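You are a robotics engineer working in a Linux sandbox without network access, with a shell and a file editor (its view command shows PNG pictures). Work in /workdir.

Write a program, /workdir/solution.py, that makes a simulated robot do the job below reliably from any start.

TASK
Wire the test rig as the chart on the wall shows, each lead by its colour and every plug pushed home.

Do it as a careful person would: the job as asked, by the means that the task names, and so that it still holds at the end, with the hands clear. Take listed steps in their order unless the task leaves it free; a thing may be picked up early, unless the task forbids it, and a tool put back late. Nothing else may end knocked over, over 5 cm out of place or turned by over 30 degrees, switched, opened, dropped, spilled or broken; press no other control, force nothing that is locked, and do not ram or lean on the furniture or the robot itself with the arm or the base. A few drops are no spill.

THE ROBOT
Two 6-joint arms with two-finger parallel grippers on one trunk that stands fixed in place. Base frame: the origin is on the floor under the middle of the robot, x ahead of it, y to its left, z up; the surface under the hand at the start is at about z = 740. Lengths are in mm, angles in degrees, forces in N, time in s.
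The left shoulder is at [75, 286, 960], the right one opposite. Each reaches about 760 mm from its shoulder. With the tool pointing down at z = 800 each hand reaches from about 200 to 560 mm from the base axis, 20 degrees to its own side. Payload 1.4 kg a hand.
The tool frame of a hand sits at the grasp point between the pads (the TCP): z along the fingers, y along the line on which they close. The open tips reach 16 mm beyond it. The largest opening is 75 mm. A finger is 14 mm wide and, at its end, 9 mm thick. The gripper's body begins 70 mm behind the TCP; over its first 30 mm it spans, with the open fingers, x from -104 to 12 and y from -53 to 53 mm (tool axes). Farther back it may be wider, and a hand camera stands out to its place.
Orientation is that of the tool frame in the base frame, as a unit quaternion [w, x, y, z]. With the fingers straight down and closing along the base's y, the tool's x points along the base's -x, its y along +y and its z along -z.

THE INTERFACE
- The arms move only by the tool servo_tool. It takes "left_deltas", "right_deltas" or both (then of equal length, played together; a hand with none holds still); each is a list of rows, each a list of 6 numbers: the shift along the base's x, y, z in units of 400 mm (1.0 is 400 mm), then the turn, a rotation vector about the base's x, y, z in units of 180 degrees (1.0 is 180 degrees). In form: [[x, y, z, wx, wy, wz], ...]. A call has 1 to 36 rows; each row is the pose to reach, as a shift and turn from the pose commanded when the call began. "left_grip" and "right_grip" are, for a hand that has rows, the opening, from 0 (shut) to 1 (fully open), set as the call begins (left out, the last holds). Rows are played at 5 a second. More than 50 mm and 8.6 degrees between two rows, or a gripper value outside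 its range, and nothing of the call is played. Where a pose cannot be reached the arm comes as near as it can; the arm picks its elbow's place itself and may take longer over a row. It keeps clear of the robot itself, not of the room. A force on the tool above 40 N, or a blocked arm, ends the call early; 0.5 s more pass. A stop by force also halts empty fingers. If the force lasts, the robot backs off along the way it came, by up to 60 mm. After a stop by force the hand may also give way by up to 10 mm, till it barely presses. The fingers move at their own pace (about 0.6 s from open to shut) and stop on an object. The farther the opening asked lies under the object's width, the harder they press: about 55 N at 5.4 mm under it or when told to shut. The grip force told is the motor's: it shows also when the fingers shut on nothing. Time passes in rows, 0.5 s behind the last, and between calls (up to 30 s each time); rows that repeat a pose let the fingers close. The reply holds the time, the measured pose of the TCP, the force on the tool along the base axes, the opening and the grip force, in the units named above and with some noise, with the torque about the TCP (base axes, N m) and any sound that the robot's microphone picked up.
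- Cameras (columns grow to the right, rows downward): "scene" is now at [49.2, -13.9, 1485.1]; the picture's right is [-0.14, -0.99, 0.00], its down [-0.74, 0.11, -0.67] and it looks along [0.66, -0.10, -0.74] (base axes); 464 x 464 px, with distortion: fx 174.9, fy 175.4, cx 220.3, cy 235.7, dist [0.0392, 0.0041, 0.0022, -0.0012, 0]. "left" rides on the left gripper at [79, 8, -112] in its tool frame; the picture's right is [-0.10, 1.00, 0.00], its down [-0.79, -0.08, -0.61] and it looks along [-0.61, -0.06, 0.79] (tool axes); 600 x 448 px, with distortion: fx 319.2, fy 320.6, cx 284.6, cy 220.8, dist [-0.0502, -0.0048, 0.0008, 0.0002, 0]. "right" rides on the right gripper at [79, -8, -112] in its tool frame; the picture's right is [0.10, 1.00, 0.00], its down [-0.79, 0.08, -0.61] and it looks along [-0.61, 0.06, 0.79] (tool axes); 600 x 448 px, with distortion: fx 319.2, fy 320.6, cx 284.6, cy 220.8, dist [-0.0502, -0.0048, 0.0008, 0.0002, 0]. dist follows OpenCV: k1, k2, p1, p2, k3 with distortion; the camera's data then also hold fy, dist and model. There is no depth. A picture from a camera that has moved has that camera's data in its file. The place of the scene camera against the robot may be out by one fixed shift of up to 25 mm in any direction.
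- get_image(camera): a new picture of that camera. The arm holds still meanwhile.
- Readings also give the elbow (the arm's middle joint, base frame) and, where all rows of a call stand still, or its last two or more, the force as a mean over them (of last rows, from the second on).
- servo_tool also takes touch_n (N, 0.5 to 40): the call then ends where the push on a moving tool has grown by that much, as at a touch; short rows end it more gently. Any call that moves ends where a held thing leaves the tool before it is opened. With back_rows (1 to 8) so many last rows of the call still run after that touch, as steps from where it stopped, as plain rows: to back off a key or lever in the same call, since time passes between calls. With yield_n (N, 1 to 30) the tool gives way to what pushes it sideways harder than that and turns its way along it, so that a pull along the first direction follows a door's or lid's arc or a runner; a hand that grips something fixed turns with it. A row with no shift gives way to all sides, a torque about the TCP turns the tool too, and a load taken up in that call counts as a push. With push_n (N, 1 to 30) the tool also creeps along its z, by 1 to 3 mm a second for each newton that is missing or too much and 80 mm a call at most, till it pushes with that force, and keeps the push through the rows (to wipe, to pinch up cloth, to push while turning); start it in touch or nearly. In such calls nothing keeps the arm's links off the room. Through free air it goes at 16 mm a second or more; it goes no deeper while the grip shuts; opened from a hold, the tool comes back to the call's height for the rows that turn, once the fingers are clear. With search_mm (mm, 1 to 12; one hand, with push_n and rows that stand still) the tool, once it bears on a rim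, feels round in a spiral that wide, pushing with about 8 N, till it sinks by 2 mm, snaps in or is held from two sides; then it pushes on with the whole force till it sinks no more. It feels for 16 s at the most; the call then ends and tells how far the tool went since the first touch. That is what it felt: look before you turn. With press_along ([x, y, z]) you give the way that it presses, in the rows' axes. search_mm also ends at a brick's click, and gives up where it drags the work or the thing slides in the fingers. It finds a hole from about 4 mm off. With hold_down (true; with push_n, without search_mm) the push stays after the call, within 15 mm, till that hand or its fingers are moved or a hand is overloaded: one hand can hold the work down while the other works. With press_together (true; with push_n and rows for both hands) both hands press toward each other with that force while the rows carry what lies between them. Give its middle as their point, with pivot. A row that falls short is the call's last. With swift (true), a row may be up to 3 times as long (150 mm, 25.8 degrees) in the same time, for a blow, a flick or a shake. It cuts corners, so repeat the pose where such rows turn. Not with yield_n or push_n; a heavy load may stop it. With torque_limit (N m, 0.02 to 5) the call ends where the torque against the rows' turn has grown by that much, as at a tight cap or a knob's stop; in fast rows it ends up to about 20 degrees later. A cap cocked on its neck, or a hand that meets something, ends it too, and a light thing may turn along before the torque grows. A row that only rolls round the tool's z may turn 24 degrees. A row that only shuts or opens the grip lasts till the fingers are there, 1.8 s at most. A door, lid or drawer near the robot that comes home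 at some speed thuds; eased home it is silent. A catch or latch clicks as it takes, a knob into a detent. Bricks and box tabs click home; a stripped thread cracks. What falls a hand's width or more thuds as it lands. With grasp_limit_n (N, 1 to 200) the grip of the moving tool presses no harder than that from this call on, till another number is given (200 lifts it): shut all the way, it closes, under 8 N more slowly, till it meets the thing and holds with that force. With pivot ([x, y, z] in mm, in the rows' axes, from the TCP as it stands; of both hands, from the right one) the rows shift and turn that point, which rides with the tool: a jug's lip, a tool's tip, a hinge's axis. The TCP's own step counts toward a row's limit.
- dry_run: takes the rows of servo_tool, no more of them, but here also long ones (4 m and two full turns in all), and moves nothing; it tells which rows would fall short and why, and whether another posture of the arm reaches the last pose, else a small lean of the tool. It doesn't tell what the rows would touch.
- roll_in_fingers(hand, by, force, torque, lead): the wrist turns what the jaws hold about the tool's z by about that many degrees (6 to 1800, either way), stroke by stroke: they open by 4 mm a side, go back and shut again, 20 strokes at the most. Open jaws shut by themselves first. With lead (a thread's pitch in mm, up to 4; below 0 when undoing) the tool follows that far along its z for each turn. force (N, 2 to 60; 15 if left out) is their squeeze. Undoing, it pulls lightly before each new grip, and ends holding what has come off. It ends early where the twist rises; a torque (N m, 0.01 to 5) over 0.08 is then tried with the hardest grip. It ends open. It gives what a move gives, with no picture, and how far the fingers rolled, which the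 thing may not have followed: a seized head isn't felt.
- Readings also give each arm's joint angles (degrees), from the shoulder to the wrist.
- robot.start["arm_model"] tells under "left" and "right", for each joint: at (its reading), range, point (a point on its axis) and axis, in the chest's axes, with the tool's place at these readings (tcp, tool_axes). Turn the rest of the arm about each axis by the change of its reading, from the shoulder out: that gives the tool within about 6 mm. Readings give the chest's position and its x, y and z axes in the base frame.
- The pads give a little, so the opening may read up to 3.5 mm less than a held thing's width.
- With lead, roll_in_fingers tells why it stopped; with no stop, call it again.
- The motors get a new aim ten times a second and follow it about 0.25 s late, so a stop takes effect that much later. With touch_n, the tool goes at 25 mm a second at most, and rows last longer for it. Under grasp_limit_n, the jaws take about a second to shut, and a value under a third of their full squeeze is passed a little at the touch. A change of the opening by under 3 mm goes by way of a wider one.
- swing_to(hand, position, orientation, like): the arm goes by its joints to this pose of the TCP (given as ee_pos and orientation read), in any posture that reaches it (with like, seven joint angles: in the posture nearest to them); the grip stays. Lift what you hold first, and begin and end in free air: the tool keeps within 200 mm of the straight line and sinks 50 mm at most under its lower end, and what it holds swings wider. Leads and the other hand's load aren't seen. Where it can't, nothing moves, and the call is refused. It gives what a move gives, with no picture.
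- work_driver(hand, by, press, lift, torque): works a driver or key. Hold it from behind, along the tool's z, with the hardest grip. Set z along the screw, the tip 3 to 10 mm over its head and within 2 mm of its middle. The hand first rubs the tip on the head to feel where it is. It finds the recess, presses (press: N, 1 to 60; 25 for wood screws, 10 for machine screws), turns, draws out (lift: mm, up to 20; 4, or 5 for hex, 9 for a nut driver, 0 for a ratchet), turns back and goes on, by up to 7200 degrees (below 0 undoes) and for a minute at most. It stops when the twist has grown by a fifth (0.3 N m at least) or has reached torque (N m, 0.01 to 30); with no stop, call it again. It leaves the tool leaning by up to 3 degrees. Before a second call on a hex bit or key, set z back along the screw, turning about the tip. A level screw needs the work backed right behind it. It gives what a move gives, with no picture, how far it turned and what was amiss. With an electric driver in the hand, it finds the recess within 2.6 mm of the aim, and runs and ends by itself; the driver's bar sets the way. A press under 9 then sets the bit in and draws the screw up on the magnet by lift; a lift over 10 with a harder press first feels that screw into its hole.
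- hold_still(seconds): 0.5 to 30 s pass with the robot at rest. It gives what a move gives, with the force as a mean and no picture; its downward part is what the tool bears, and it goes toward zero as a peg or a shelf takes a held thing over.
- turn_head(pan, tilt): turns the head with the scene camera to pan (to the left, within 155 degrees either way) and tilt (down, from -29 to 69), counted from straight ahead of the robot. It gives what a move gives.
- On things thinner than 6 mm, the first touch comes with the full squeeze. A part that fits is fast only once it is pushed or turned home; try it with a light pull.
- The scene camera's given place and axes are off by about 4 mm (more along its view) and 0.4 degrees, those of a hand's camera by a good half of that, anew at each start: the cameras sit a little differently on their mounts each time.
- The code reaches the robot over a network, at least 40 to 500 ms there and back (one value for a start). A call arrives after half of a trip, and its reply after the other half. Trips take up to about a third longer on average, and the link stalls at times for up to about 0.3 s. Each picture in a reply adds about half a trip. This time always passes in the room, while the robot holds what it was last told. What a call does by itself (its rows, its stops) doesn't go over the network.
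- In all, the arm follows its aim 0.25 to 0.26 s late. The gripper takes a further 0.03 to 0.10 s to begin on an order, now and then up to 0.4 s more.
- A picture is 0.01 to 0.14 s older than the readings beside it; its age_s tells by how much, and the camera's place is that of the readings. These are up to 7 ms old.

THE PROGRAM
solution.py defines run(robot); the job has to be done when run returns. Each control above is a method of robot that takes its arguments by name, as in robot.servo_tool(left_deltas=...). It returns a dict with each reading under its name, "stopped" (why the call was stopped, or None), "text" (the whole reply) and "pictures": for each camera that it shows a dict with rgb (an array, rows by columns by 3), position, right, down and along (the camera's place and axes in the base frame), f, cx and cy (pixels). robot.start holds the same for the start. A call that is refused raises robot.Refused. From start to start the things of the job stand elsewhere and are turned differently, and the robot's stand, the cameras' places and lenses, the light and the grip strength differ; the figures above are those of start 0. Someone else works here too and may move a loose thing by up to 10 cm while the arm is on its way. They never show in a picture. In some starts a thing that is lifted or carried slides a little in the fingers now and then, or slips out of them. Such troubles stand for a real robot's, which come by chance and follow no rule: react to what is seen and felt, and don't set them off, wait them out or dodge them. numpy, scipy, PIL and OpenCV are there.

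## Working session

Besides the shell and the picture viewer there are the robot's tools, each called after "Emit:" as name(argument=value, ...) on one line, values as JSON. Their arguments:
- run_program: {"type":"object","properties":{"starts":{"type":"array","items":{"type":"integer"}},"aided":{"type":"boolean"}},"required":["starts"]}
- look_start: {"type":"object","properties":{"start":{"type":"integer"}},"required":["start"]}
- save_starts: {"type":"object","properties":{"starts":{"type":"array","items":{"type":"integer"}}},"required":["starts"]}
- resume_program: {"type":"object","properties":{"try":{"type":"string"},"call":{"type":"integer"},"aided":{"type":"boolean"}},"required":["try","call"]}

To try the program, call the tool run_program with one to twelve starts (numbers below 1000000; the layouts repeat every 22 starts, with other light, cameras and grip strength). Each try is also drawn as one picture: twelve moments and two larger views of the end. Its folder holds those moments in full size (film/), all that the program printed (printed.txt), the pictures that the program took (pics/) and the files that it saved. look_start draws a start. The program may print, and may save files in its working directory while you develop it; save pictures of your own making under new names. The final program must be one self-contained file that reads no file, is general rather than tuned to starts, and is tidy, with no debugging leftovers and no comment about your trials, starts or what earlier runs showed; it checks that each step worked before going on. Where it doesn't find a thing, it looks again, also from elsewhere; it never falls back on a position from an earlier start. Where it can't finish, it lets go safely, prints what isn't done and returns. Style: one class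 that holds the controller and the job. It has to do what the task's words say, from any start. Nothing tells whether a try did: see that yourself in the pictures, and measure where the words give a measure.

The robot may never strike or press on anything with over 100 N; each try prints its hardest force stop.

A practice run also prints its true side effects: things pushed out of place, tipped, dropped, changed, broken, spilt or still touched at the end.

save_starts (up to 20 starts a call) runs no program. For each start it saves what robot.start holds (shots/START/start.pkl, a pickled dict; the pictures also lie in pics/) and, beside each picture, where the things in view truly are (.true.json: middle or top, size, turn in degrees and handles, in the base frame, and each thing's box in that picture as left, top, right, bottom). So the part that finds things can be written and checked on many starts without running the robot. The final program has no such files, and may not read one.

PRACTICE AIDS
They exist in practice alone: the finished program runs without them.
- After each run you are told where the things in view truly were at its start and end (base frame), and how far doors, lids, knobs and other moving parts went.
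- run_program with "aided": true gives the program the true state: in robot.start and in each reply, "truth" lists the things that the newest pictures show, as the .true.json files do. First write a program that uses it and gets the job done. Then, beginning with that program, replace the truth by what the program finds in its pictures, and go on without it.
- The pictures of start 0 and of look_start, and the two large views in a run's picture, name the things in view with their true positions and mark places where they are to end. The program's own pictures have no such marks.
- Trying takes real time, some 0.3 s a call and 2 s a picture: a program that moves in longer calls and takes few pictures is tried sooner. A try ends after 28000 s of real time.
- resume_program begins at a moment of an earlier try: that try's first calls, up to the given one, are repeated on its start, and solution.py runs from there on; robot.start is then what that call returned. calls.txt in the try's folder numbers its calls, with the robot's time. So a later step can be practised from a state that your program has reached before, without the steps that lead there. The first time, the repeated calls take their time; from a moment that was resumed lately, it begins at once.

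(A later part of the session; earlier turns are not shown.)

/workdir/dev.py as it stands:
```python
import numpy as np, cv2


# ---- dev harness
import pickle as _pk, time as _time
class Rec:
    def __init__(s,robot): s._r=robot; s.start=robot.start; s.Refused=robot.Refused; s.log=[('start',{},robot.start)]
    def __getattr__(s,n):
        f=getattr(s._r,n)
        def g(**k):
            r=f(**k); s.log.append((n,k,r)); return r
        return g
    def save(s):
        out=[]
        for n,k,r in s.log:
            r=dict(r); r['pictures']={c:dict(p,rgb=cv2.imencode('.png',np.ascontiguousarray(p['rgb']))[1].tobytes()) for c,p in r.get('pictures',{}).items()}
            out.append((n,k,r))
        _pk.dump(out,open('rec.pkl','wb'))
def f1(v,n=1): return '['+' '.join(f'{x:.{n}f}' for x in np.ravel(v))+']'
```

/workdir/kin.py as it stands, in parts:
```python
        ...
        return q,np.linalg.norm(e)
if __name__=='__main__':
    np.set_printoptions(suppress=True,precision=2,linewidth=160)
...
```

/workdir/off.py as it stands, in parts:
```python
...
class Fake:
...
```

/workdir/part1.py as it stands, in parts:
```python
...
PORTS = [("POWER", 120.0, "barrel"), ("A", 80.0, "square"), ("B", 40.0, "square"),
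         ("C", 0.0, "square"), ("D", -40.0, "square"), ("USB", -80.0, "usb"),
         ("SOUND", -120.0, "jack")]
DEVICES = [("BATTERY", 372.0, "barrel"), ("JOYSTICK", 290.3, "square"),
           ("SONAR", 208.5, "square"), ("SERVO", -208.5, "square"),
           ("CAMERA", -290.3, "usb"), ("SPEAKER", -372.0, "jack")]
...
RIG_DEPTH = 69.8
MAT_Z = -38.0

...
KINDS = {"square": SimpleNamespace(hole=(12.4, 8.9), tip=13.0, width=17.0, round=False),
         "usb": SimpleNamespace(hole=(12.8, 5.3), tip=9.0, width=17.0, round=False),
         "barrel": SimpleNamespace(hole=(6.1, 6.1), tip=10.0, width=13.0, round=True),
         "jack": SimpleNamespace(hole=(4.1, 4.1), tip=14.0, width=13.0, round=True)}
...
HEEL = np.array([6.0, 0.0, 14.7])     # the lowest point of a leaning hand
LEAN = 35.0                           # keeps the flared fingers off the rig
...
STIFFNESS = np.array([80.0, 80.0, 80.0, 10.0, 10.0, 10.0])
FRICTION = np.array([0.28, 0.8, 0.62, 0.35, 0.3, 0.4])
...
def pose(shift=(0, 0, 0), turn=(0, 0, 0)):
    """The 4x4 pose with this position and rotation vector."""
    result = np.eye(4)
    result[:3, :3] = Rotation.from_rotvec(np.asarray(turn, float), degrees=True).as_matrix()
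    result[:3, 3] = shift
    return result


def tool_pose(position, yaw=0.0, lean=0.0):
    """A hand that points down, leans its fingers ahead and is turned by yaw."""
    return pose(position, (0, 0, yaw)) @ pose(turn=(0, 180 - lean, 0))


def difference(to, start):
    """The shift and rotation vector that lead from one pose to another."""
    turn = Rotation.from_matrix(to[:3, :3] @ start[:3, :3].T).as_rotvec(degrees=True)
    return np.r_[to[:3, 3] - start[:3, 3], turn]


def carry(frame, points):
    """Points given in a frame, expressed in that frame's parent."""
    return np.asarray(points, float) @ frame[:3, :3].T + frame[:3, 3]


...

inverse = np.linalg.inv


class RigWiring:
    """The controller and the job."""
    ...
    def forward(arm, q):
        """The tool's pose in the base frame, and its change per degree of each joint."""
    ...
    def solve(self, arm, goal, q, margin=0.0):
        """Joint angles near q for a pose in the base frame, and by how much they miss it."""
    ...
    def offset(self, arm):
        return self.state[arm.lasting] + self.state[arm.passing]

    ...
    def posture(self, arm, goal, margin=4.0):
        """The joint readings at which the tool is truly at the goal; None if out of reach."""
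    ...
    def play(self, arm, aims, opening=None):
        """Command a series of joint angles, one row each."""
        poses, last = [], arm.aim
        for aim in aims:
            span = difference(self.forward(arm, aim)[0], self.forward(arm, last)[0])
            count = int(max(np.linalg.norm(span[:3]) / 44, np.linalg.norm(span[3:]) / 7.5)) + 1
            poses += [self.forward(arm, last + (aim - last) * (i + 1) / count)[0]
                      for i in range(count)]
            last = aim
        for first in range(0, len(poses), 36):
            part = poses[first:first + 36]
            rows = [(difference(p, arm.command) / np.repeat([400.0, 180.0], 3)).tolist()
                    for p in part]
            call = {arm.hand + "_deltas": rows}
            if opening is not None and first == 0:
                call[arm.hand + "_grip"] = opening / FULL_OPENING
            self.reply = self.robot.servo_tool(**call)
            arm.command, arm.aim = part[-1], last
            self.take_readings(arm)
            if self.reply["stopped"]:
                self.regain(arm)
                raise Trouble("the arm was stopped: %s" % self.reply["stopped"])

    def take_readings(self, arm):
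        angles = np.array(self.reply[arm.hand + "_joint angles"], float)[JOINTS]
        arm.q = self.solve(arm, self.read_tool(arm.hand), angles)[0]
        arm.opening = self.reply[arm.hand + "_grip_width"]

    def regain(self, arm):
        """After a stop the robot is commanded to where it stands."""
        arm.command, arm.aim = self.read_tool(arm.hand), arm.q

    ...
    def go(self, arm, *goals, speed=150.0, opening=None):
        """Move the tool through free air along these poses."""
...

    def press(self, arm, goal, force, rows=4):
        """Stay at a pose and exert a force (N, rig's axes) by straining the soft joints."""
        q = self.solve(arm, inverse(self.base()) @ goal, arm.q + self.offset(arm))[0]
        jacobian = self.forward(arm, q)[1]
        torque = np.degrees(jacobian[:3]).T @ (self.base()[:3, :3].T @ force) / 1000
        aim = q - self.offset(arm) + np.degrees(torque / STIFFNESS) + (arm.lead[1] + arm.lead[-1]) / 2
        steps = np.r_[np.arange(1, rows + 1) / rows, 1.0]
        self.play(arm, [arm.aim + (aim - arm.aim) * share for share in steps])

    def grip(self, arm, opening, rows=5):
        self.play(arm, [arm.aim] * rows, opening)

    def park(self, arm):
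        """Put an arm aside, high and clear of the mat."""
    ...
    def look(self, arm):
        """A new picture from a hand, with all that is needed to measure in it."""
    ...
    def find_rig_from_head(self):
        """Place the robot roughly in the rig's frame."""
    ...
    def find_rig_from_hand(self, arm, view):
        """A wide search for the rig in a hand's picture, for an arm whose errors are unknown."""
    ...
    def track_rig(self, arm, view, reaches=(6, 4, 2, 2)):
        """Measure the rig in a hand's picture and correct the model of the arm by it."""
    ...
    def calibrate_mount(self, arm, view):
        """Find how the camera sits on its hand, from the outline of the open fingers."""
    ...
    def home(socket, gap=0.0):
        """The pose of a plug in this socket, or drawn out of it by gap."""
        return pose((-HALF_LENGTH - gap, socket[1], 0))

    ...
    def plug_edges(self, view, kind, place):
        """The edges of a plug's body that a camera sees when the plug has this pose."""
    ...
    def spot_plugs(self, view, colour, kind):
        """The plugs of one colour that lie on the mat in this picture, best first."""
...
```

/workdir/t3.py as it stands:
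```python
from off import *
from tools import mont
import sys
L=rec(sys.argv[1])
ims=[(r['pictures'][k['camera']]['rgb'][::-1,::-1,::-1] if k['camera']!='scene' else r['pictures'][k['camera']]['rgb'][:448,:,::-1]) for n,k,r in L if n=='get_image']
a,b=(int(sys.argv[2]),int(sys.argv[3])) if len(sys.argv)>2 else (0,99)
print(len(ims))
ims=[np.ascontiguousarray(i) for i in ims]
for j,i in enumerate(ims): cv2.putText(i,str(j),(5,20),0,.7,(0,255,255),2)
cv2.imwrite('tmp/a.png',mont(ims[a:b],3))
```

View /workdir/tmp/b.png

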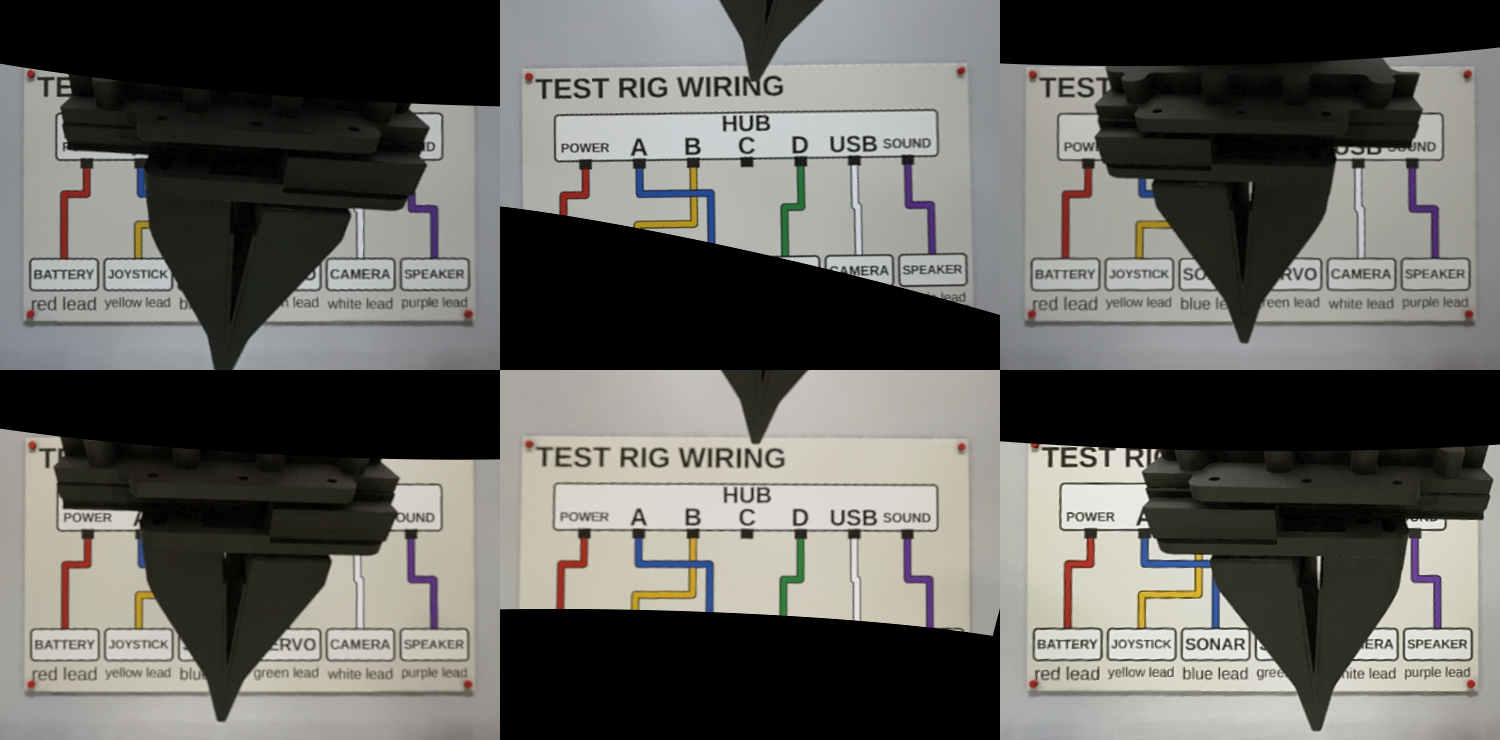

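```bash
cd /workdir && python3 - <<'EOF'
s=open('part1.py').read()
s=s.replace("MAT_Z = -38.0","MAT_Z = -41.0")
a=s.index("    def press(self"); b=s.index("    def grip(self")
s=s[:a]+'''    def leverage(self, arm, q, point):
        """Joint deflections (degrees) per N and per N m, taken at a point in the rig's frame."""
        base = self.base()
        tool, jacobian = self.forward(arm, q)
        sweep, axes = base[:3, :3] @ np.degrees(jacobian[:3]), base[:3, :3] @ jacobian[3:]
        sweep = sweep + np.cross(axes.T, point - carry(base, tool[:3, 3])).T
        return np.degrees(np.vstack([sweep / 1000, axes]) / STIFFNESS).T

    def press(self, arm, goal, force, point, rows=4):
        """Aim at a pose and exert a force (N) at a point by straining the soft joints."""
        q = self.solve(arm, inverse(self.base()) @ goal, arm.q + self.offset(arm))[0]
        aim = q - self.offset(arm) + self.leverage(arm, q, point)[:, :3] @ force
        aim += (arm.lead[1] + arm.lead[-1]) / 2
        steps = np.r_[np.arange(1, rows + 1) / rows, 1.0]
        self.play(arm, [arm.aim + (aim - arm.aim) * share for share in steps])

    def effort(self, arm, point):
        """The force and torque that the strained joints exert at a point, friction included."""
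        strain = arm.aim - arm.q - (arm.lead[1] + arm.lead[-1]) / 2
        return np.linalg.solve(self.leverage(arm, arm.q + self.offset(arm), point), strain)

'''+s[b:]
s=s.replace('''inverse = np.linalg.inv
''','''def heading(frame):
    """The direction of a frame's x axis, seen from above."""
    return np.degrees(np.arctan2(frame[1, 0], frame[0, 0]))


inverse = np.linalg.inv
''')
open('part1.py','w').write(s)
EOF
cat > part2.py <<'EOF'

    # ------------------------------------------------------------- handling

    @staticmethod
    def grasp_pose(plug, height=0.0):
        hand = tool_pose((0, 0, 0), heading(plug), LEAN)
        hand[:3, 3] = np.r_[carry(plug, (-6.0, 0, 0))[:2], MAT_Z + height] - hand[:3, :3] @ HEEL
        return hand

    def measure_held(self, arm, view):
        held = arm.held
        place = inverse(arm.mount) @ held.place
        fit = self.fit(view, place, lambda p: self.plug_edges(view, held.kind, p), place,
                       np.diag(np.array([2.0, 0.7, 1.5, 1.0, 3.0, 1.0]) ** 2), (6, 4, 3, 2, 2), 0.7)
        held.fit = fit
        if fit.share > 0.5:
            held.place = arm.mount @ fit.place
        return fit.share > 0.5
EOF
cat > job2.py <<'EOF'

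KIND=dict(red='barrel',blue='square',yellow='square',green='square',white='usb',purple='jack')
SOCK={s[0]:s for s in PORTS+DEVICES}
def run(robot):
    rec=Rec(robot); w=RigWiring(rec)
    try:
        w.state[:4]=(-530,80,-778,0)
        for a in w.arms.values(): w.park(a)
        w.find_rig_from_head()
        a=w.arms['left']; s=1; colour='blue'; socket=SOCK['SONAR']; kind=socket[2]
        w.go(a,tool_pose((-220,170*s,150),0,0),speed=200.); v=w.look(a); w.calibrate_mount(a,v)
        w.go(a,tool_pose((-150,40*s,150),0,40),speed=200.,opening=0); v=w.look(a); print('rig',w.find_rig_from_hand(a,v))
        w.go(a,tool_pose((-230,0,300),0,62),speed=200.); v=w.look(a)
        w.go(a,tool_pose((-250,280*s,160),0,0),speed=200.); v=w.look(a); w.track_rig(a,v)
        plug=max(w.spot_plugs(v,colour,kind),key=lambda p:p.place[1,3]*s).place
        print('plug',f1(difference(plug,np.eye(4))))
        w.go(a,w.grasp_pose(plug,120),opening=32)
        for h in (50,20,8,2,-1):
            g=w.grasp_pose(plug,h); w.go(a,g,speed=80.); print('h',h,'miss',f1(difference(w.tool(a),g)),'effort',f1(w.effort(a,w.tool(a)[:3,3])),'lead',f1(a.lead[1],2),f1(a.lead[-1],2))
            v=w.look(a); t=w.track_rig(a,v); print('   track',t,round(v.rig.share,2),v.rig.count,f1(v.rig.change))
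            ps=[p for p in w.spot_plugs(v,colour,kind) if np.linalg.norm(p.place[:3,3]-plug[:3,3])<20]
            if ps: plug=ps[0].place; print('   plug',f1(difference(plug,np.eye(4))),round(ps[0].score,2),round(ps[0].fit.share,2),'heel',f1(carry(inverse(plug)@w.tool(a),HEEL)))
        w.grip(a,0,7); print('width',a.opening,w.reply['left_finger_force'])
        a.held=SimpleNamespace(kind=kind,place=inverse(w.tool(a))@plug); p0=a.held.place
        def meas():
            v=w.look(a); t=w.track_rig(a,v); m=w.measure_held(a,v)
            print('   track',t,round(v.rig.share,2),v.rig.count,f1(v.rig.change),'held',m,round(a.held.fit.share,2),f1(difference(inverse(p0)@a.held.place,np.eye(4))),'w',a.opening)
        meas()
        w.go(a,pose((0,0,70))@w.tool(a),speed=80.); meas()
        tip=KINDS[kind].tip
        for gap in (60,30,30,10,10,3,3):
            w.go(a,w.home(socket,gap+tip)@inverse(a.held.place),speed=100. if gap>30 else 40.)
            print('gap',gap,'miss',f1(difference(w.tool(a)@a.held.place,w.home(socket,gap+tip))));meas()
            print('   seen',f1(difference(w.tool(a)@a.held.place,w.home(socket,gap+tip))))
        for gap in (tip,tip-3,tip-6,tip-9,0):
            w.go(a,w.home(socket,gap)@inverse(a.held.place),speed=20.)
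            print('in',gap,f1(difference(w.tool(a)@a.held.place,w.home(socket))),'effort',f1(w.effort(a,np.array([0,socket[1],0]))),w.reply['left_ft_force'])
        meas()
        for F in (3,6,9,12,15,18,21,24,12,0):
            w.press(a,w.home(socket)@inverse(a.held.place),np.array([F,0,0.]),np.array([0,socket[1],0]))
            print('F',F,f1(difference(w.tool(a)@a.held.place,w.home(socket))),'effort',f1(w.effort(a,np.array([0,socket[1],0]))),w.reply['left_ft_force'],[l for l in w.reply['text'].split('\n') if 'sound' in l.lower() or 'click' in l.lower()])
        meas(); print('   seen',f1(difference(w.tool(a)@a.held.place,w.home(socket))))
        w.grip(a,26,5); a.held=None; w.plugged[socket]=colour; v=w.look(a)
        w.go(a,pose((-10,0,30))@w.tool(a),speed=60.); v=w.look(a)
        w.go(a,tool_pose((-60,socket[1],70),0,20)); v=w.look(a)
        w.go(a,tool_pose((-200,socket[1],150),0,0)); v=w.look(a)
    except Trouble as e: print('TROUBLE',e)
    finally: rec.save()
EOF
cat part1.py part2.py dev.py job2.py > solution.py
```

```text
(no output)
```

Emit:
run_program(starts=[0])

```text
start 0: the program ran to its end; ended at 90 s after 52 calls; force stops 0; side effects: none; picture: runs/009_start0/film.png
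truly, at the start (base frame, mm): red lead middle [342.0, 127.0, 743.0]; red plug middle [334.0, 302.0, 746.0], turned 2.0 degrees; red plug middle [350.0, -47.0, 746.0], turned -178.0 degrees; yellow lead middle [383.0, 130.0, 743.0]; yellow plug middle [369.0, 306.0, 746.0], turned 5.0 degrees; yellow plug middle [397.0, -46.0, 746.0], turned -175.0 degrees; blue lead middle [479.0, 110.0, 743.0]; blue plug middle [479.0, 286.0, 746.0], turned 0.0 degrees; blue plug middle [478.0, -67.0, 746.0], turned 180.0 degrees; green lead middle [313.0, -274.0, 743.0]; green plug middle [295.0, -98.0, 746.0], turned 6.0 degrees; green plug middle [330.0, -450.0, 746.0], turned -174.0 degrees; white lead middle [394.0, -335.0, 743.0]; white plug middle [411.0, -161.0, 746.0], turned -6.0 degrees; white plug middle [377.0, -509.0, 746.0], turned 174.0 degrees; purple lead middle [457.0, -314.0, 743.0]
truly, at the end (base frame, mm): red lead middle [342.0, 127.0, 743.0]; red plug middle [334.0, 302.0, 746.0], turned 2.0 degrees; red plug middle [350.0, -47.0, 746.0], turned -178.0 degrees; yellow lead middle [383.0, 130.0, 743.0]; yellow plug middle [369.0, 306.0, 746.0], turned 5.0 degrees; yellow plug middle [397.0, -46.0, 746.0], turned -175.0 degrees; blue lead middle [475.0, 109.0, 743.0]; blue plug middle [451.0, 282.0, 746.0], turned 15.0 degrees; blue plug middle [478.0, -67.0, 746.0], turned 180.0 degrees; green lead middle [313.0, -274.0, 743.0]; green plug middle [295.0, -98.0, 746.0], turned 6.0 degrees; green plug middle [330.0, -450.0, 746.0], turned -174.0 degrees; white lead middle [394.0, -335.0, 743.0]; white plug middle [411.0, -161.0, 746.0], turned -6.0 degrees; white plug middle [377.0, -509.0, 746.0], turned 174.0 degrees; purple lead middle [457.0, -314.0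, 743.0]
 [0.5 -0.6 -0.2 0.1 -0.1 -0.2] held False 0.33 [0.0 0.0 0.0 -0.0 -0.0 -0.0] w 0.1
   track True 0.7 201 [0.1 -0.3 0.2 -0.1 -0.3 -0.1] held False 0.07 [0.0 0.0 0.0 -0.0 -0.0 -0.0] w 0.1
gap 60 miss [-0.4 -1.4 1.6 -0.0 0.1 0.0]
   track True 0.94 216 [-0.6 -1.0 0.3 -0.1 -0.3 -0.1] held False 0.27 [0.0 0.0 0.0 -0.0 -0.0 -0.0] w 0.1
   seen [-0.3 -0.6 1.6 0.3 0.3 -0.0]
gap 30 miss [-1.5 -0.7 3.6 -0.0 -0.3 -0.6]
   track True 0.92 198 [0.9 2.0 -1.0 0.1 -0.1 0.3] held False 0.28 [0.0 0.0 0.0 -0.0 -0.0 -0.0] w 0.1
   seen [-2.8 -3.1 4.5 -0.0 -0.2 -1.0]
gap 30 miss [1.1 0.4 -1.0 0.1 -0.1 -0.1]
   track True 0.91 187 [0.2 0.5 0.1 0.0 -0.1 0.1] held False 0.4 [0.0 0.0 0.0 -0.0 -0.0 -0.0] w 0.1
   seen [0.7 -0.0 -0.8 0.1 0.0 -0.2]
gap 10 miss [2.2 -1.4 2.6 -0.1 -0.2 0.1]
   track True 0.91 178 [0.2 -0.1 0.1 0.1 -0.1 -0.0] held False 0.14 [0.0 0.0 0.0 -0.0 -0.0 -0.0] w 0.1
   seen [2.2 -1.1 2.6 -0.2 -0.2 -0.0]
gap 10 miss [-1.0 2.2 -1.5 0.2 0.0 0.2]
   track True 0.89 168 [-0.1 0.2 0.0 0.0 -0.1 0.0] held False 0.23 [0.0 0.0 0.0 -0.0 -0.0 -0.0] w 0.1
   seen [-0.8 2.3 -1.4 0.3 0.0 0.2]
gap 3 miss [-1.1 0.3 -0.6 -0.2 0.0 -0.1]
   track True 0.89 167 [0.3 0.2 0.1 0.0 -0.1 0.1] held False 0.12 [0.0 0.0 0.0 -0.0 -0.0 -0.0] w 0.1
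   seen [-1.3 0.0 -0.2 -0.2 0.1 -0.2]
gap 3 miss [0.7 0.3 0.8 0.1 -0.2 0.4]
   track True 0.89 162 [-0.3 -0.5 -0.1 -0.0 -0.0 -0.0] held False 0.11 [0.0 0.0 0.0 -0.0 -0.0 -0.0] w 0.1
   seen [0.7 0.8 1.2 0.1 -0.2 0.4]
in 13.0 [-13.5 -0.0 0.7 -0.2 -0.2 0.1] effort [6.1 -2.2 -1.0 0.5 1.4 0.2] [-4.2, 1.8, 0.3]
in 10.0 [-8.5 -0.9 -0.1 -0.1 -0.3 -0.2] effort [5.9 -2.1 -1.0 0.5 1.3 0.2] [-5.3, 1.2, 0.5]
in 7.0 [-6.4 -0.6 0.3 -0.1 0.2 0.2] effort [4.7 -1.6 -1.1 0.3 1.0 0.2] [-3.5, 2.0, 0.7]
in 4.0 [-4.2 0.2 0.2 0.0 0.1 -0.2] effort [4.7 -1.5 -1.3 0.3 0.9 0.1] [-4.7, 1.7, 1.0]
in 0 [-3.2 1.5 -0.9 0.2 0.4 0.0] effort [6.1 -2.2 -1.1 0.5 1.3 0.2] [-6.4, 1.6, 0.7]
   track True 0.85 143 [0.5 0.7 0.0 0.0 -0.1 0.1] held False 0.21 [0.0 0.0 0.0 -0.0 -0.0 -0.0] w 0.1
F 3 [-2.7 1.2 -0.2 0.4 0.6 0.0] effort [3.2 0.2 -0.9 -0.1 -0.2 -0.1] [-6.9, 1.8, 1.8] []
F 6 [-1.9 1.6 0.2 0.4 0.5 0.1] effort [5.8 0.2 -0.9 -0.1 -0.3 -0.1] [-8.7, 1.3, 1.1] []
F 9 [-0.8 2.0 0.8 0.3 0.4 0.2] effort [7.3 0.7 -1.0 -0.2 -0.6 -0.1] [-16.0, 2.5, 1.1] []
F 12 [0.2 2.4 1.1 0.3 0.1 0.5] effort [11.0 0.2 -0.8 -0.1 -0.4 -0.1] [-14.2, 1.9, 1.1] []
TROUBLE the arm was stopped: stopped in row 5 (left hand): the arm was blocked (hand on something outside); the commanded pose is now the measured one
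```

```bash
cd /workdir && head -24 runs/009_start0/printed.txt; python3 t3.py 009_start0 3 12
```

```text
rig True
plug [-78.4 384.3 -35.0 1.4 -1.7 92.6]
h 50 miss [-0.2 -1.2 2.0 -0.0 0.2 -0.4] effort [-2.3 -0.1 -2.5 0.0 -0.6 -0.3] lead [0.31 0.79 0.54 0.30 0.40 0.65] [-0.25 -0.31 -0.49 -0.37 -0.33 0.14]
   track False 0.17 8 [-2.0 -1.6 1.5 -0.0 0.1 -0.0]
   plug [-81.4 385.7 -37.3 -0.9 1.6 89.5] 1.06 0.87 heel [-9.2 -2.1 48.3]
h 20 miss [-0.7 0.2 -1.8 -0.2 -0.0 0.6] effort [-1.8 1.8 -2.1 -0.1 -0.5 -0.4] lead [0.36 0.62 0.45 0.33 0.54 0.45] [-0.15 -0.39 -0.54 -0.32 -0.26 -0.26]
   track False 0.37 15 [-0.8 0.3 -1.2 0.1 0.2 -0.0]
   plug [-80.9 388.7 -37.6 0.2 -0.0 89.4] 1.04 0.91 heel [-8.1 1.5 15.3]
h 8 miss [-2.0 -0.9 -2.4 -0.0 0.3 -0.3] effort [-0.8 1.5 -1.8 -0.1 -0.2 -0.2] lead [0.29 0.55 -0.06 0.51 0.61 0.56] [-0.29 -0.43 -0.79 0.03 -0.22 -0.02]
   track False 0.55 21 [-3.9 -3.6 -0.7 0.0 0.5 -0.4]
   plug [-80.8 388.9 -37.1 0.2 -0.8 89.1] 1.04 0.9 heel [-6.4 2.2 2.3]
h 2 miss [0.9 -0.1 1.0 -0.1 -0.1 0.1] effort [4.7 -0.2 -1.5 0.3 1.0 0.4] lead [0.31 0.56 0.07 0.39 0.61 0.54] [-0.26 -0.43 -0.52 -0.20 -0.22 -0.06]
   track False 0.51 20 [-3.9 -3.6 -0.8 0.1 0.6 -0.4]
   plug [-80.8 389.4 -37.4 0.2 0.4 -90.6] 0.96 0.92 heel [6.1 0.5 0.3]
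h -1 miss [5.1 4.1 -1.2 0.8 -0.3 0.5] effort [-9.3 -1.6 -1.9 0.1 -2.3 0.9] lead [0.39 -0.05 0.32 0.47 0.46 0.34] [-0.08 -0.73 -0.39 -0.05 -0.52 -0.46]
   track True 0.77 33 [-3.1 3.0 -1.4 0.2 -0.0 0.1]
width 0.1 42.2
   track True 0.55 90 [0.5 -0.6 -0.2 0.1 -0.1 -0.2] held False 0.33 [0.0 0.0 0.0 -0.0 -0.0 -0.0] w 0.1
   track True 0.7 201 [0.1 -0.3 0.2 -0.1 -0.3 -0.1] held False 0.07 [0.0 0.0 0.0 -0.0 -0.0 -0.0] w 0.1
gap 60 miss [-0.4 -1.4 1.6 -0.0 0.1 0.0]
   track True 0.94 216 [-0.6 -1.0 0.3 -0.1 -0.3 -0.1] held False 0.27 [0.0 0.0 0.0 -0.0 -0.0 -0.0] w 0.1
   seen [-0.3 -0.6 1.6 0.3 0.3 -0.0]
gap 30 miss [-1.5 -0.7 3.6 -0.0 -0.3 -0.6]
   track True 0.92 198 [0.9 2.0 -1.0 0.1 -0.1 0.3] held False 0.28 [0.0 0.0 0.0 -0.0 -0.0 -0.0] w 0.1
20
```

View /workdir/tmp/a.png

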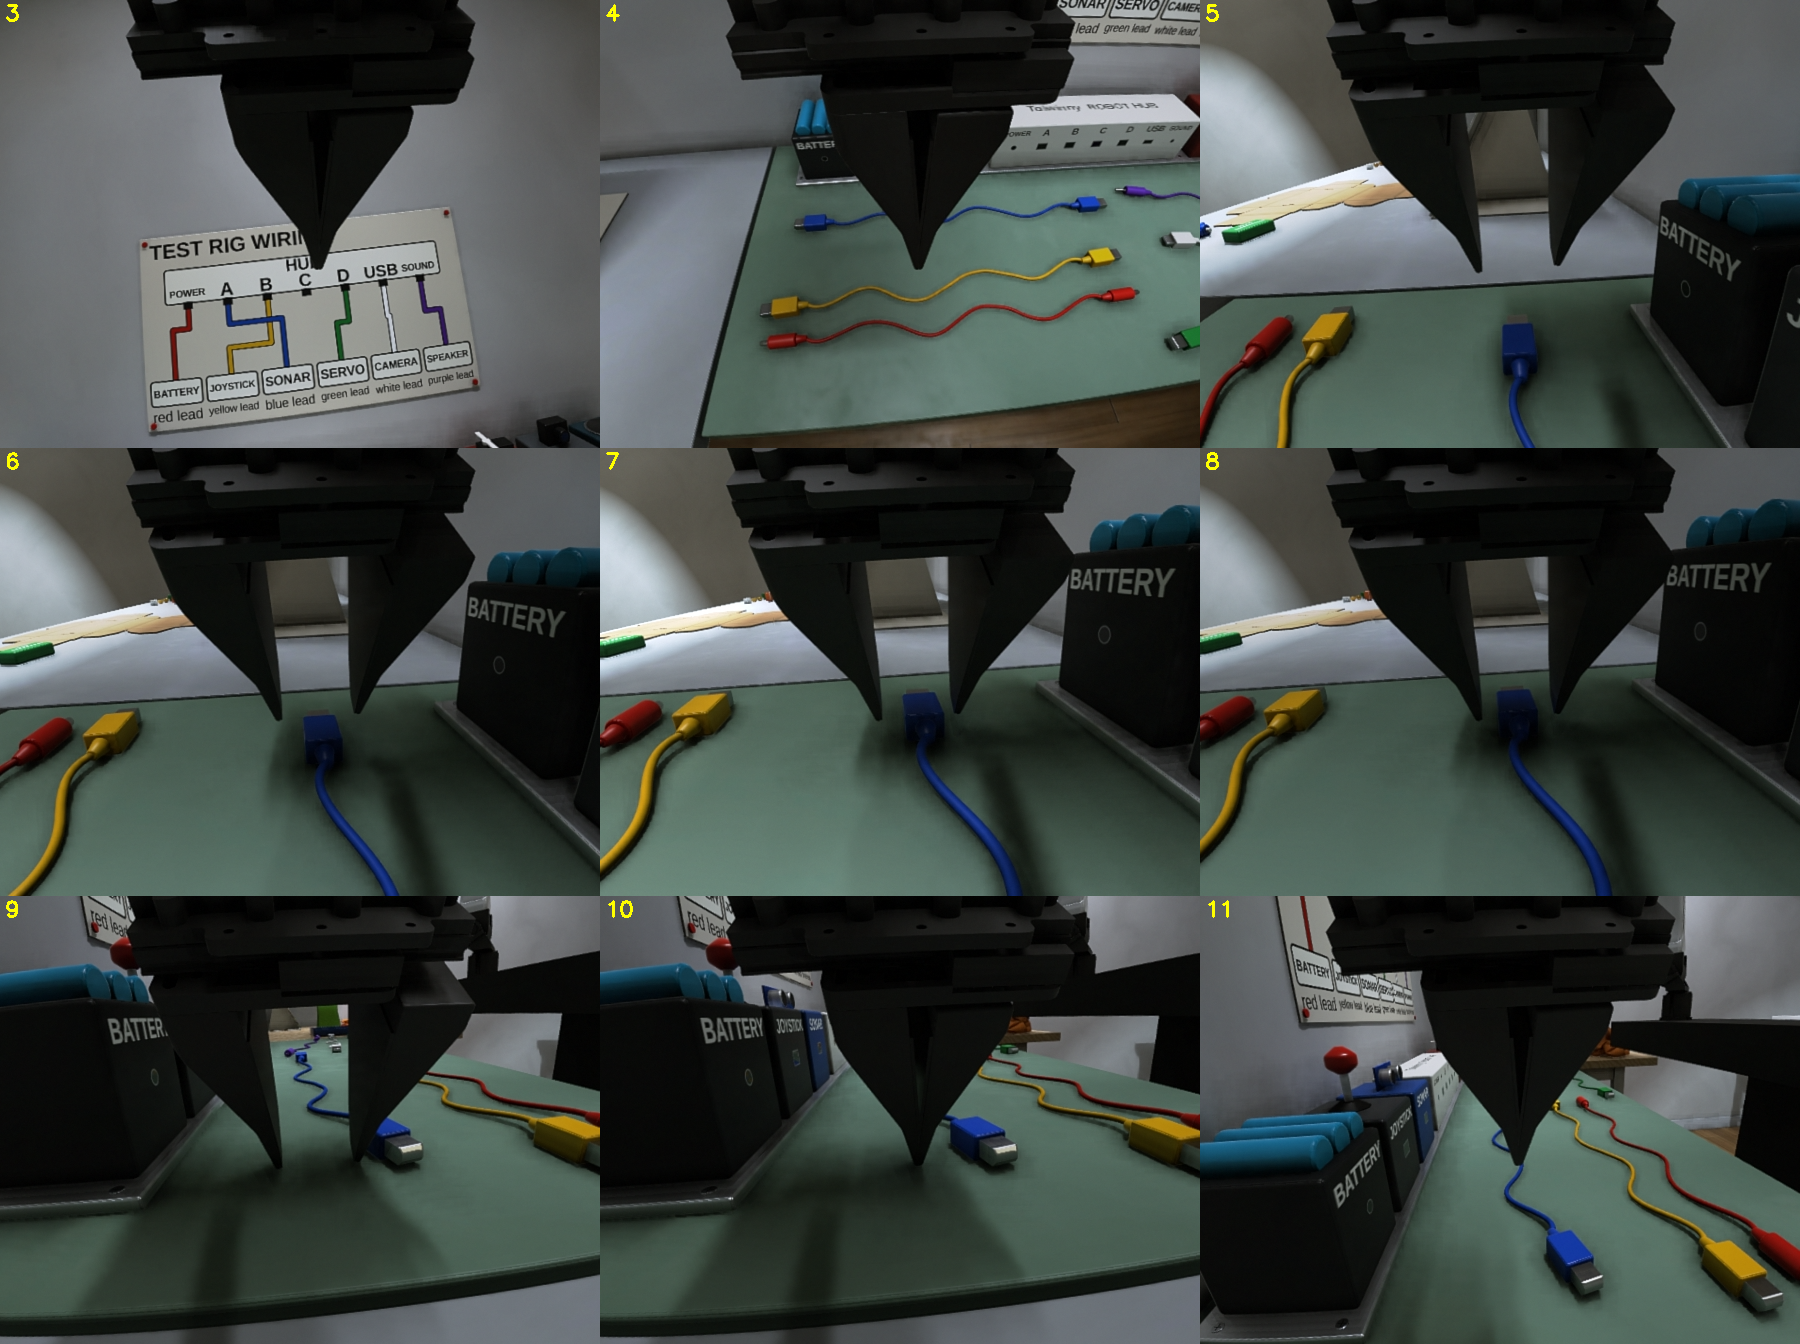

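```bash
cd /workdir && cat > t5.py <<'EOF'
from off import *
from part1 import *
from dev import f1
def trace(run):
    L=rec(run); w=RigWiring(Fake(L[0][2])); out=[]
    for n,k,r in L[1:]:
        if n!='servo_tool': continue
        w.reply=r
        for h,a in w.arms.items():
            if h+'_deltas' not in k: continue
            q0=a.q; aim0=a.aim; aims=[]
            for row in k[h+'_deltas']:
                d=np.array(row)*np.repeat([400,180],3); p=pose(a.command[:3,3]+d[:3],d[3:])@pose(-a.command[:3,3])@a.command
                a.aim=w.solve(a,p,a.aim)[0]; aims.append(a.aim)
            a.command=p; w.take_readings(a)
            out.append(dict(h=h,q0=q0,aim0=aim0,aims=np.array(aims),q=a.q,t=r['clock'],stop=r['stopped'],f=r[h+'_ft_force']))
            if r['stopped']: w.regain(a)
    return out
if __name__=='__main__':
    for o in trace(sys.argv[1]):
        g=lambda v,n=2,w=7:''.join(f'{x:{w}.{n}f}' for x in v)
        print(o['h'][0],f"{len(o['aims']):2d}",'q',g(o['q'],0,4),' dq',g(o['q']-o['q0']),'  aim-q',g(o['aims'][-1]-o['q'],2,6))
EOF
python3 t5.py 009_start0; python3 -c "
from off import *
L=rec('009_start0'); print(L[-1][2]['text']); print(np.array(L[-1][1]['left_deltas'])*np.repeat([400,180],3)); print(L[-2][2]['text'])"
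```

```text
l 18 q  -37   4  96  80  90 -38  dq  -80.70 -12.34  17.00  -4.76  -0.09 -80.88   aim-q  -0.50  0.59 -0.75 -0.00 -0.59 -0.27
l 19 q   36  28  82  70  89  36  dq   73.10  24.36 -13.77 -10.29  -1.37  73.56   aim-q   0.39  0.72 -1.23  0.85  0.63  0.57
l 12 q   53  34  75  44 121  46  dq   17.39   6.04  -7.16 -25.32  31.83  10.11   aim-q   0.34  0.59  0.01 -0.99  0.57  0.16
l  8 q   72  27  60  61 146  58  dq   18.40  -6.65 -14.78  16.99  25.58  11.77   aim-q   0.34 -0.55 -1.07  0.47  0.65  0.46
l 16 q   23   7 105  66  89  26  dq  -48.47 -20.55  44.67   4.95 -56.86 -31.91   aim-q  -0.38 -0.45  0.08 -0.05 -0.42 -0.11
l 24 q   11  40  75  73 124 110  dq  -11.73  32.82 -30.36   6.85  34.28  84.06   aim-q  -0.18  0.66 -0.62  0.49  0.38  0.51
l  8 q   12  45  82  61 124 110  dq    0.35   5.32   7.58 -11.97  -0.17  -0.31   aim-q   0.31  0.79  0.54 -0.49 -0.33  0.14
l  6 q   12  47  88  52 124 107  dq   -0.25   1.50   5.64  -9.22   0.19  -2.91   aim-q  -0.15  0.62  0.45 -0.32  0.67 -0.39
l  4 q   11  48  89  49 124 105  dq   -0.17   1.23   1.09  -2.75   0.26  -1.39   aim-q  -0.29  0.55 -0.06  0.12  0.61 -0.02
l  4 q   11  48  89  49 124 105  dq   -0.18   0.57  -0.43  -0.55   0.06  -0.05   aim-q  -0.26  0.56 -0.52 -0.20  0.55 -0.10
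l 36 q   -4  58  65  61  93  -8  dq  -15.42  10.05 -23.42  12.49 -31.31-112.88   aim-q   4.44  2.25  0.92 -2.17 -8.87 -4.63
l 31 q   -8  49  88  47  56 -97  dq   -3.81  -9.39  23.31 -14.21 -36.85 -89.49   aim-q  -0.08 -0.05  1.19 -0.05 -0.93 -0.52
l  7 q   -8  49  89  47  56 -98  dq   -0.12  -0.11   0.32   0.28  -0.38  -0.45   aim-q   0.03  0.06  0.88 -0.33 -0.55 -0.07
l  8 q   -8  41  85  59  56 -97  dq    0.05  -7.60  -4.01  12.12  -0.01   0.23   aim-q  -0.02 -0.82 -0.40  0.16 -0.44 -0.30
l 35 q   29  31 114   2 106  27  dq   37.54 -10.57  29.46 -57.00  50.82 124.76   aim-q   0.20 -0.68  0.66 -0.86  0.42  0.13
l  8 q   27  34 108   4 105  25  dq   -1.96   3.50  -6.24   1.38  -1.24  -2.38   aim-q  -0.31  0.82 -0.85  0.18 -0.37 -0.07
l  4 q   27  35 107   3 105  25  dq   -0.46   1.22  -0.63  -0.31   0.33   0.33   aim-q  -0.24  0.52 -0.71 -0.25  0.47  0.52
l  7 q   26  38 102   6 105  25  dq   -1.14   2.72  -5.82   2.62  -0.58  -0.78   aim-q  -0.28  0.51 -0.05 -0.18 -0.43 -0.17
l  4 q   26  38 103   5 105  24  dq   -0.09  -0.09   1.18  -0.87   0.21  -0.12   aim-q  -0.15  0.56  0.23 -0.06  0.27 -0.05
l  5 q   25  39 101   6 104  24  dq   -0.35   0.92  -1.89   0.69  -0.67  -0.42   aim-q  -0.18  0.68 -0.83  0.51 -0.19 -0.10
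l  4 q   26  39 100   6 105  24  dq    0.13   0.15  -0.60   0.46   0.70   0.39   aim-q  -0.22  0.71 -0.73  0.37  0.08  0.20
l  5 q   25  39 100   6 105  24  dq   -0.11   0.20  -0.29  -0.09  -0.43  -0.24   aim-q  -0.20  0.99 -1.15  0.71 -0.38 -0.43
l  5 q   25  40  99   6 105  24  dq   -0.18   0.91  -1.36   0.27  -0.16  -0.51   aim-q  -0.21  0.84 -1.07  0.96 -0.33 -0.23
l  4 q   25  41  97   8 104  24  dq   -0.17   0.51  -1.30   1.28  -0.07   0.28   aim-q  -0.22  0.66 -0.56  0.38 -0.29 -0.02
l  4 q   25  41  97   8 104  23  dq   -0.22   0.25  -0.35  -0.08  -0.18  -0.55   aim-q  -0.17  0.71 -0.58  0.08 -0.20 -0.17
l  5 q   25  41  96   8 104  23  dq   -0.18   0.43  -0.69   0.67   0.00  -0.00   aim-q  -0.17  0.97 -1.08  0.28 -0.19 -0.18
l  5 q   25  42  96   9 104  23  dq   -0.03   0.13  -0.52   0.58   0.14  -0.05   aim-q  -0.42  0.18 -1.34 -4.37  0.96  0.05
l  5 q   25  42  96   9 104  23  dq   -0.05   0.00  -0.06  -0.05   0.04   0.04   aim-q  -0.78 -0.16 -2.02 -7.99  1.99  0.09
l  5 q   25  42  95   9 104  23  dq   -0.09   0.03  -0.17   0.03   0.03   0.01   aim-q  -1.10 -0.55 -2.59-11.68  3.05  0.17
l  5 q   24  42  96   8 105  24  dq   -0.05  -0.02   0.07  -0.28   0.13   0.12   aim-q  -1.45 -0.88 -3.40-15.07  3.99  0.13
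l  5 q   25  42  95  11 104  23  dq    0.18   0.10  -0.09   2.95  -0.63  -0.22   aim-q  -2.04 -1.33 -4.05-21.70  5.71  0.43
clock: 89.9
left_ee_pos: [521.0, 114.5, 792.6]
left_orientation: [0.293, -0.022, 0.956, -0.002]
left_ft_force: [-0.8, -0.4, -0.9]
left_torque: [0.03, 0.0, -0.04]
left_grip_width: 0.1
left_finger_force: 42.1
left_joint angles: [24.6, 41.6, 0.0, 95.7, 11.2, 104.0, 23.3]
left_elbow: [237.5, 220.2, 1156.5]
right_ee_pos: [248.5, -475.3, 1007.9]
right_orientation: [-0.001, 0.002, 1.0, -0.008]
right_ft_force: [0.0, 0.3, -0.7]
right_torque: [0.03, 0.01, 0.01]
right_grip_width: 74.8
right_finger_force: 0.1
right_joint angles: [-36.6, 4.0, 0.0, 94.2, 81.4, 90.8, -36.4]
right_elbow: [91.2, -323.2, 1223.6]
left joints allow a turn about the tool's z of: [140.0, -90.0]
chest position: [0.1, 0.1, 960.1]
chest axes: [[1.0, 0.0, 0.0], [0.0, 1.0, 0.0], [0.0, 0.0, 1.0]]
head pan, tilt: [-0.1, 54.9]
stops so far: 1
stopped in row 5 (left hand): the arm was blocked (hand on something outside); the commanded pose is now the measured one
[[ 4.04  0.23  4.92 -0.34 -1.16  0.33]
 [ 8.    0.51  9.92 -0.67 -2.31  0.67]
 [11.87  0.83 14.98 -1.02 -3.47  1.01]
 [15.67  1.2  20.11 -1.36 -4.62  1.35]
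 [15.67  1.2  20.11 -1.36 -4.62  1.35]]
clock: 87.8
left_ee_pos: [532.4, 112.9, 798.1]
left_orientation: [0.317, -0.03, 0.948, -0.008]
left_ft_force: [-14.2, 1.9, 1.1]
left_torque: [-0.05, -0.13, -0.1]
left_grip_width: 0.1
left_finger_force: 41.8
left_joint angles: [24.5, 41.5, 0.0, 95.6, 8.5, 104.7, 23.5]
left_elbow: [239.0, 220.9, 1156.1]
right_ee_pos: [248.5, -475.3, 1007.9]
right_orientation: [-0.001, 0.002, 1.0, -0.008]
right_ft_force: [-0.6, 0.3, 0.4]
right_torque: [0.0, 0.01, -0.04]
right_grip_width: 74.8
right_finger_force: 0.1
right_joint angles: [-36.6, 4.0, 0.0, 94.2, 81.4, 90.8, -36.4]
right_elbow: [91.2, -323.2, 1223.6]
left joints allow a turn about the tool's z of: [140.0, -90.0]
chest position: [-0.3, 0.1, 960.1]
chest axes: [[1.0, 0.0, 0.0003], [0.0, 1.0, 0.0], [-0.0003, 0.0, 1.0]]
head pan, tilt: [-0.1, 54.9]
```

```bash
cd /workdir && cat > job3.py <<'EOF'

def run(robot):
    rec=Rec(robot); w=RigWiring(rec)
    g=lambda v,n=2,w=6:''.join(f'{x:{w}.{n}f}' for x in v)
    try:
        w.state[:4]=(-555,100,-780,0)
        a=w.arms['left']; w.park(w.arms['right'])
        w.go(a,tool_pose((-70,150,40),0,35),speed=150.,opening=17)
        aim0=a.aim.copy(); q0=a.q.copy(); sg=np.array([1,1,-1,1,1,1.]); sc=np.array([.5,1,1,1,1,1.])
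        f=open('A.txt','w')
        for t in list(np.arange(0.1,1.55,0.1))+list(np.arange(1.4,-1.55,-0.1))+list(np.arange(-1.4,0.8,0.1)):
            w.play(a,[aim0+sg*sc*t]); print(f'{t:5.1f}',g((a.q-q0)*sg),' | ',g((a.aim-a.q)),file=f)
        w.play(a,[a.aim]*20); print('hold ',g((a.q-q0)*sg),file=f)
        rng=np.random.default_rng(0)
        for name,amp,per in (('d2',np.linspace(1.6,.6,12),2),('d1',np.linspace(2.4,.6,24),1),('d3',np.linspace(1.5,.5,8),3)):
            E=[]
            for i in range(8):
                q=w.posture(a,tool_pose(np.array((-70,150,40))+rng.uniform(-3,3,3),0,35))
                aims=[q]*2
                for j,m in enumerate(amp): aims+=[q+FRICTION*m*(-1)**j*sg]*per
                w.play(a,aims+[q]*2); E.append(a.aim-a.q); print(name,g(E[-1]),g(difference(w.forward(a,a.q)[0],w.forward(a,q)[0])),file=f)
            print(name,'mean',g(np.mean(E,0)),'sd',g(np.std(E,0)))
    except Trouble as e: print('TROUBLE',e)
    finally: rec.save(); f.close()
EOF
cat part1.py part2.py dev.py job3.py > solution.py
```

```text
(no output)
```

Emit:
run_program(starts=[0])

```text
start 0: the program ran to its end; ended at 212 s after 93 calls; force stops 0; side effects: none; picture: runs/010_start0/film.png
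truly, at the start (base frame, mm): red lead middle [342.0, 127.0, 743.0]; red plug middle [334.0, 302.0, 746.0], turned 2.0 degrees; red plug middle [350.0, -47.0, 746.0], turned -178.0 degrees; yellow lead middle [383.0, 130.0, 743.0]; yellow plug middle [369.0, 306.0, 746.0], turned 5.0 degrees; yellow plug middle [397.0, -46.0, 746.0], turned -175.0 degrees; blue lead middle [479.0, 110.0, 743.0]; blue plug middle [479.0, 286.0, 746.0], turned 0.0 degrees; blue plug middle [478.0, -67.0, 746.0], turned 180.0 degrees; green lead middle [313.0, -274.0, 743.0]; green plug middle [295.0, -98.0, 746.0], turned 6.0 degrees; green plug middle [330.0, -450.0, 746.0], turned -174.0 degrees; white lead middle [394.0, -335.0, 743.0]; white plug middle [411.0, -161.0, 746.0], turned -6.0 degrees; white plug middle [377.0, -509.0, 746.0], turned 174.0 degrees; purple lead middle [457.0, -314.0, 743.0]
truly, at the end (base frame, mm): red lead middle [342.0, 127.0, 743.0]; red plug middle [334.0, 302.0, 746.0], turned 2.0 degrees; red plug middle [350.0, -47.0, 746.0], turned -178.0 degrees; yellow lead middle [383.0, 130.0, 743.0]; yellow plug middle [369.0, 306.0, 746.0], turned 5.0 degrees; yellow plug middle [397.0, -46.0, 746.0], turned -175.0 degrees; blue lead middle [479.0, 110.0, 743.0]; blue plug middle [479.0, 286.0, 746.0], turned 0.0 degrees; blue plug middle [478.0, -67.0, 746.0], turned 180.0 degrees; green lead middle [313.0, -274.0, 743.0]; green plug middle [295.0, -98.0, 746.0], turned 6.0 degrees; green plug middle [330.0, -450.0, 746.0], turned -174.0 degrees; white lead middle [394.0, -335.0, 743.0]; white plug middle [411.0, -161.0, 746.0], turned -6.0 degrees; white plug middle [377.0, -509.0, 746.0], turned 174.0 degrees; purple lead middle [457.0, -314.0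, 743.0]
d2 mean  -0.08 -0.17  0.01 -0.08  0.04 -0.04 sd   0.04  0.14  0.22  0.11  0.08  0.06
d1 mean  -0.05 -0.05 -0.15  0.02  0.06  0.03 sd   0.04  0.15  0.24  0.22  0.05  0.09
d3 mean  -0.10 -0.13 -0.21  0.09  0.01 -0.01 sd   0.09  0.23  0.30  0.12  0.08  0.05
```

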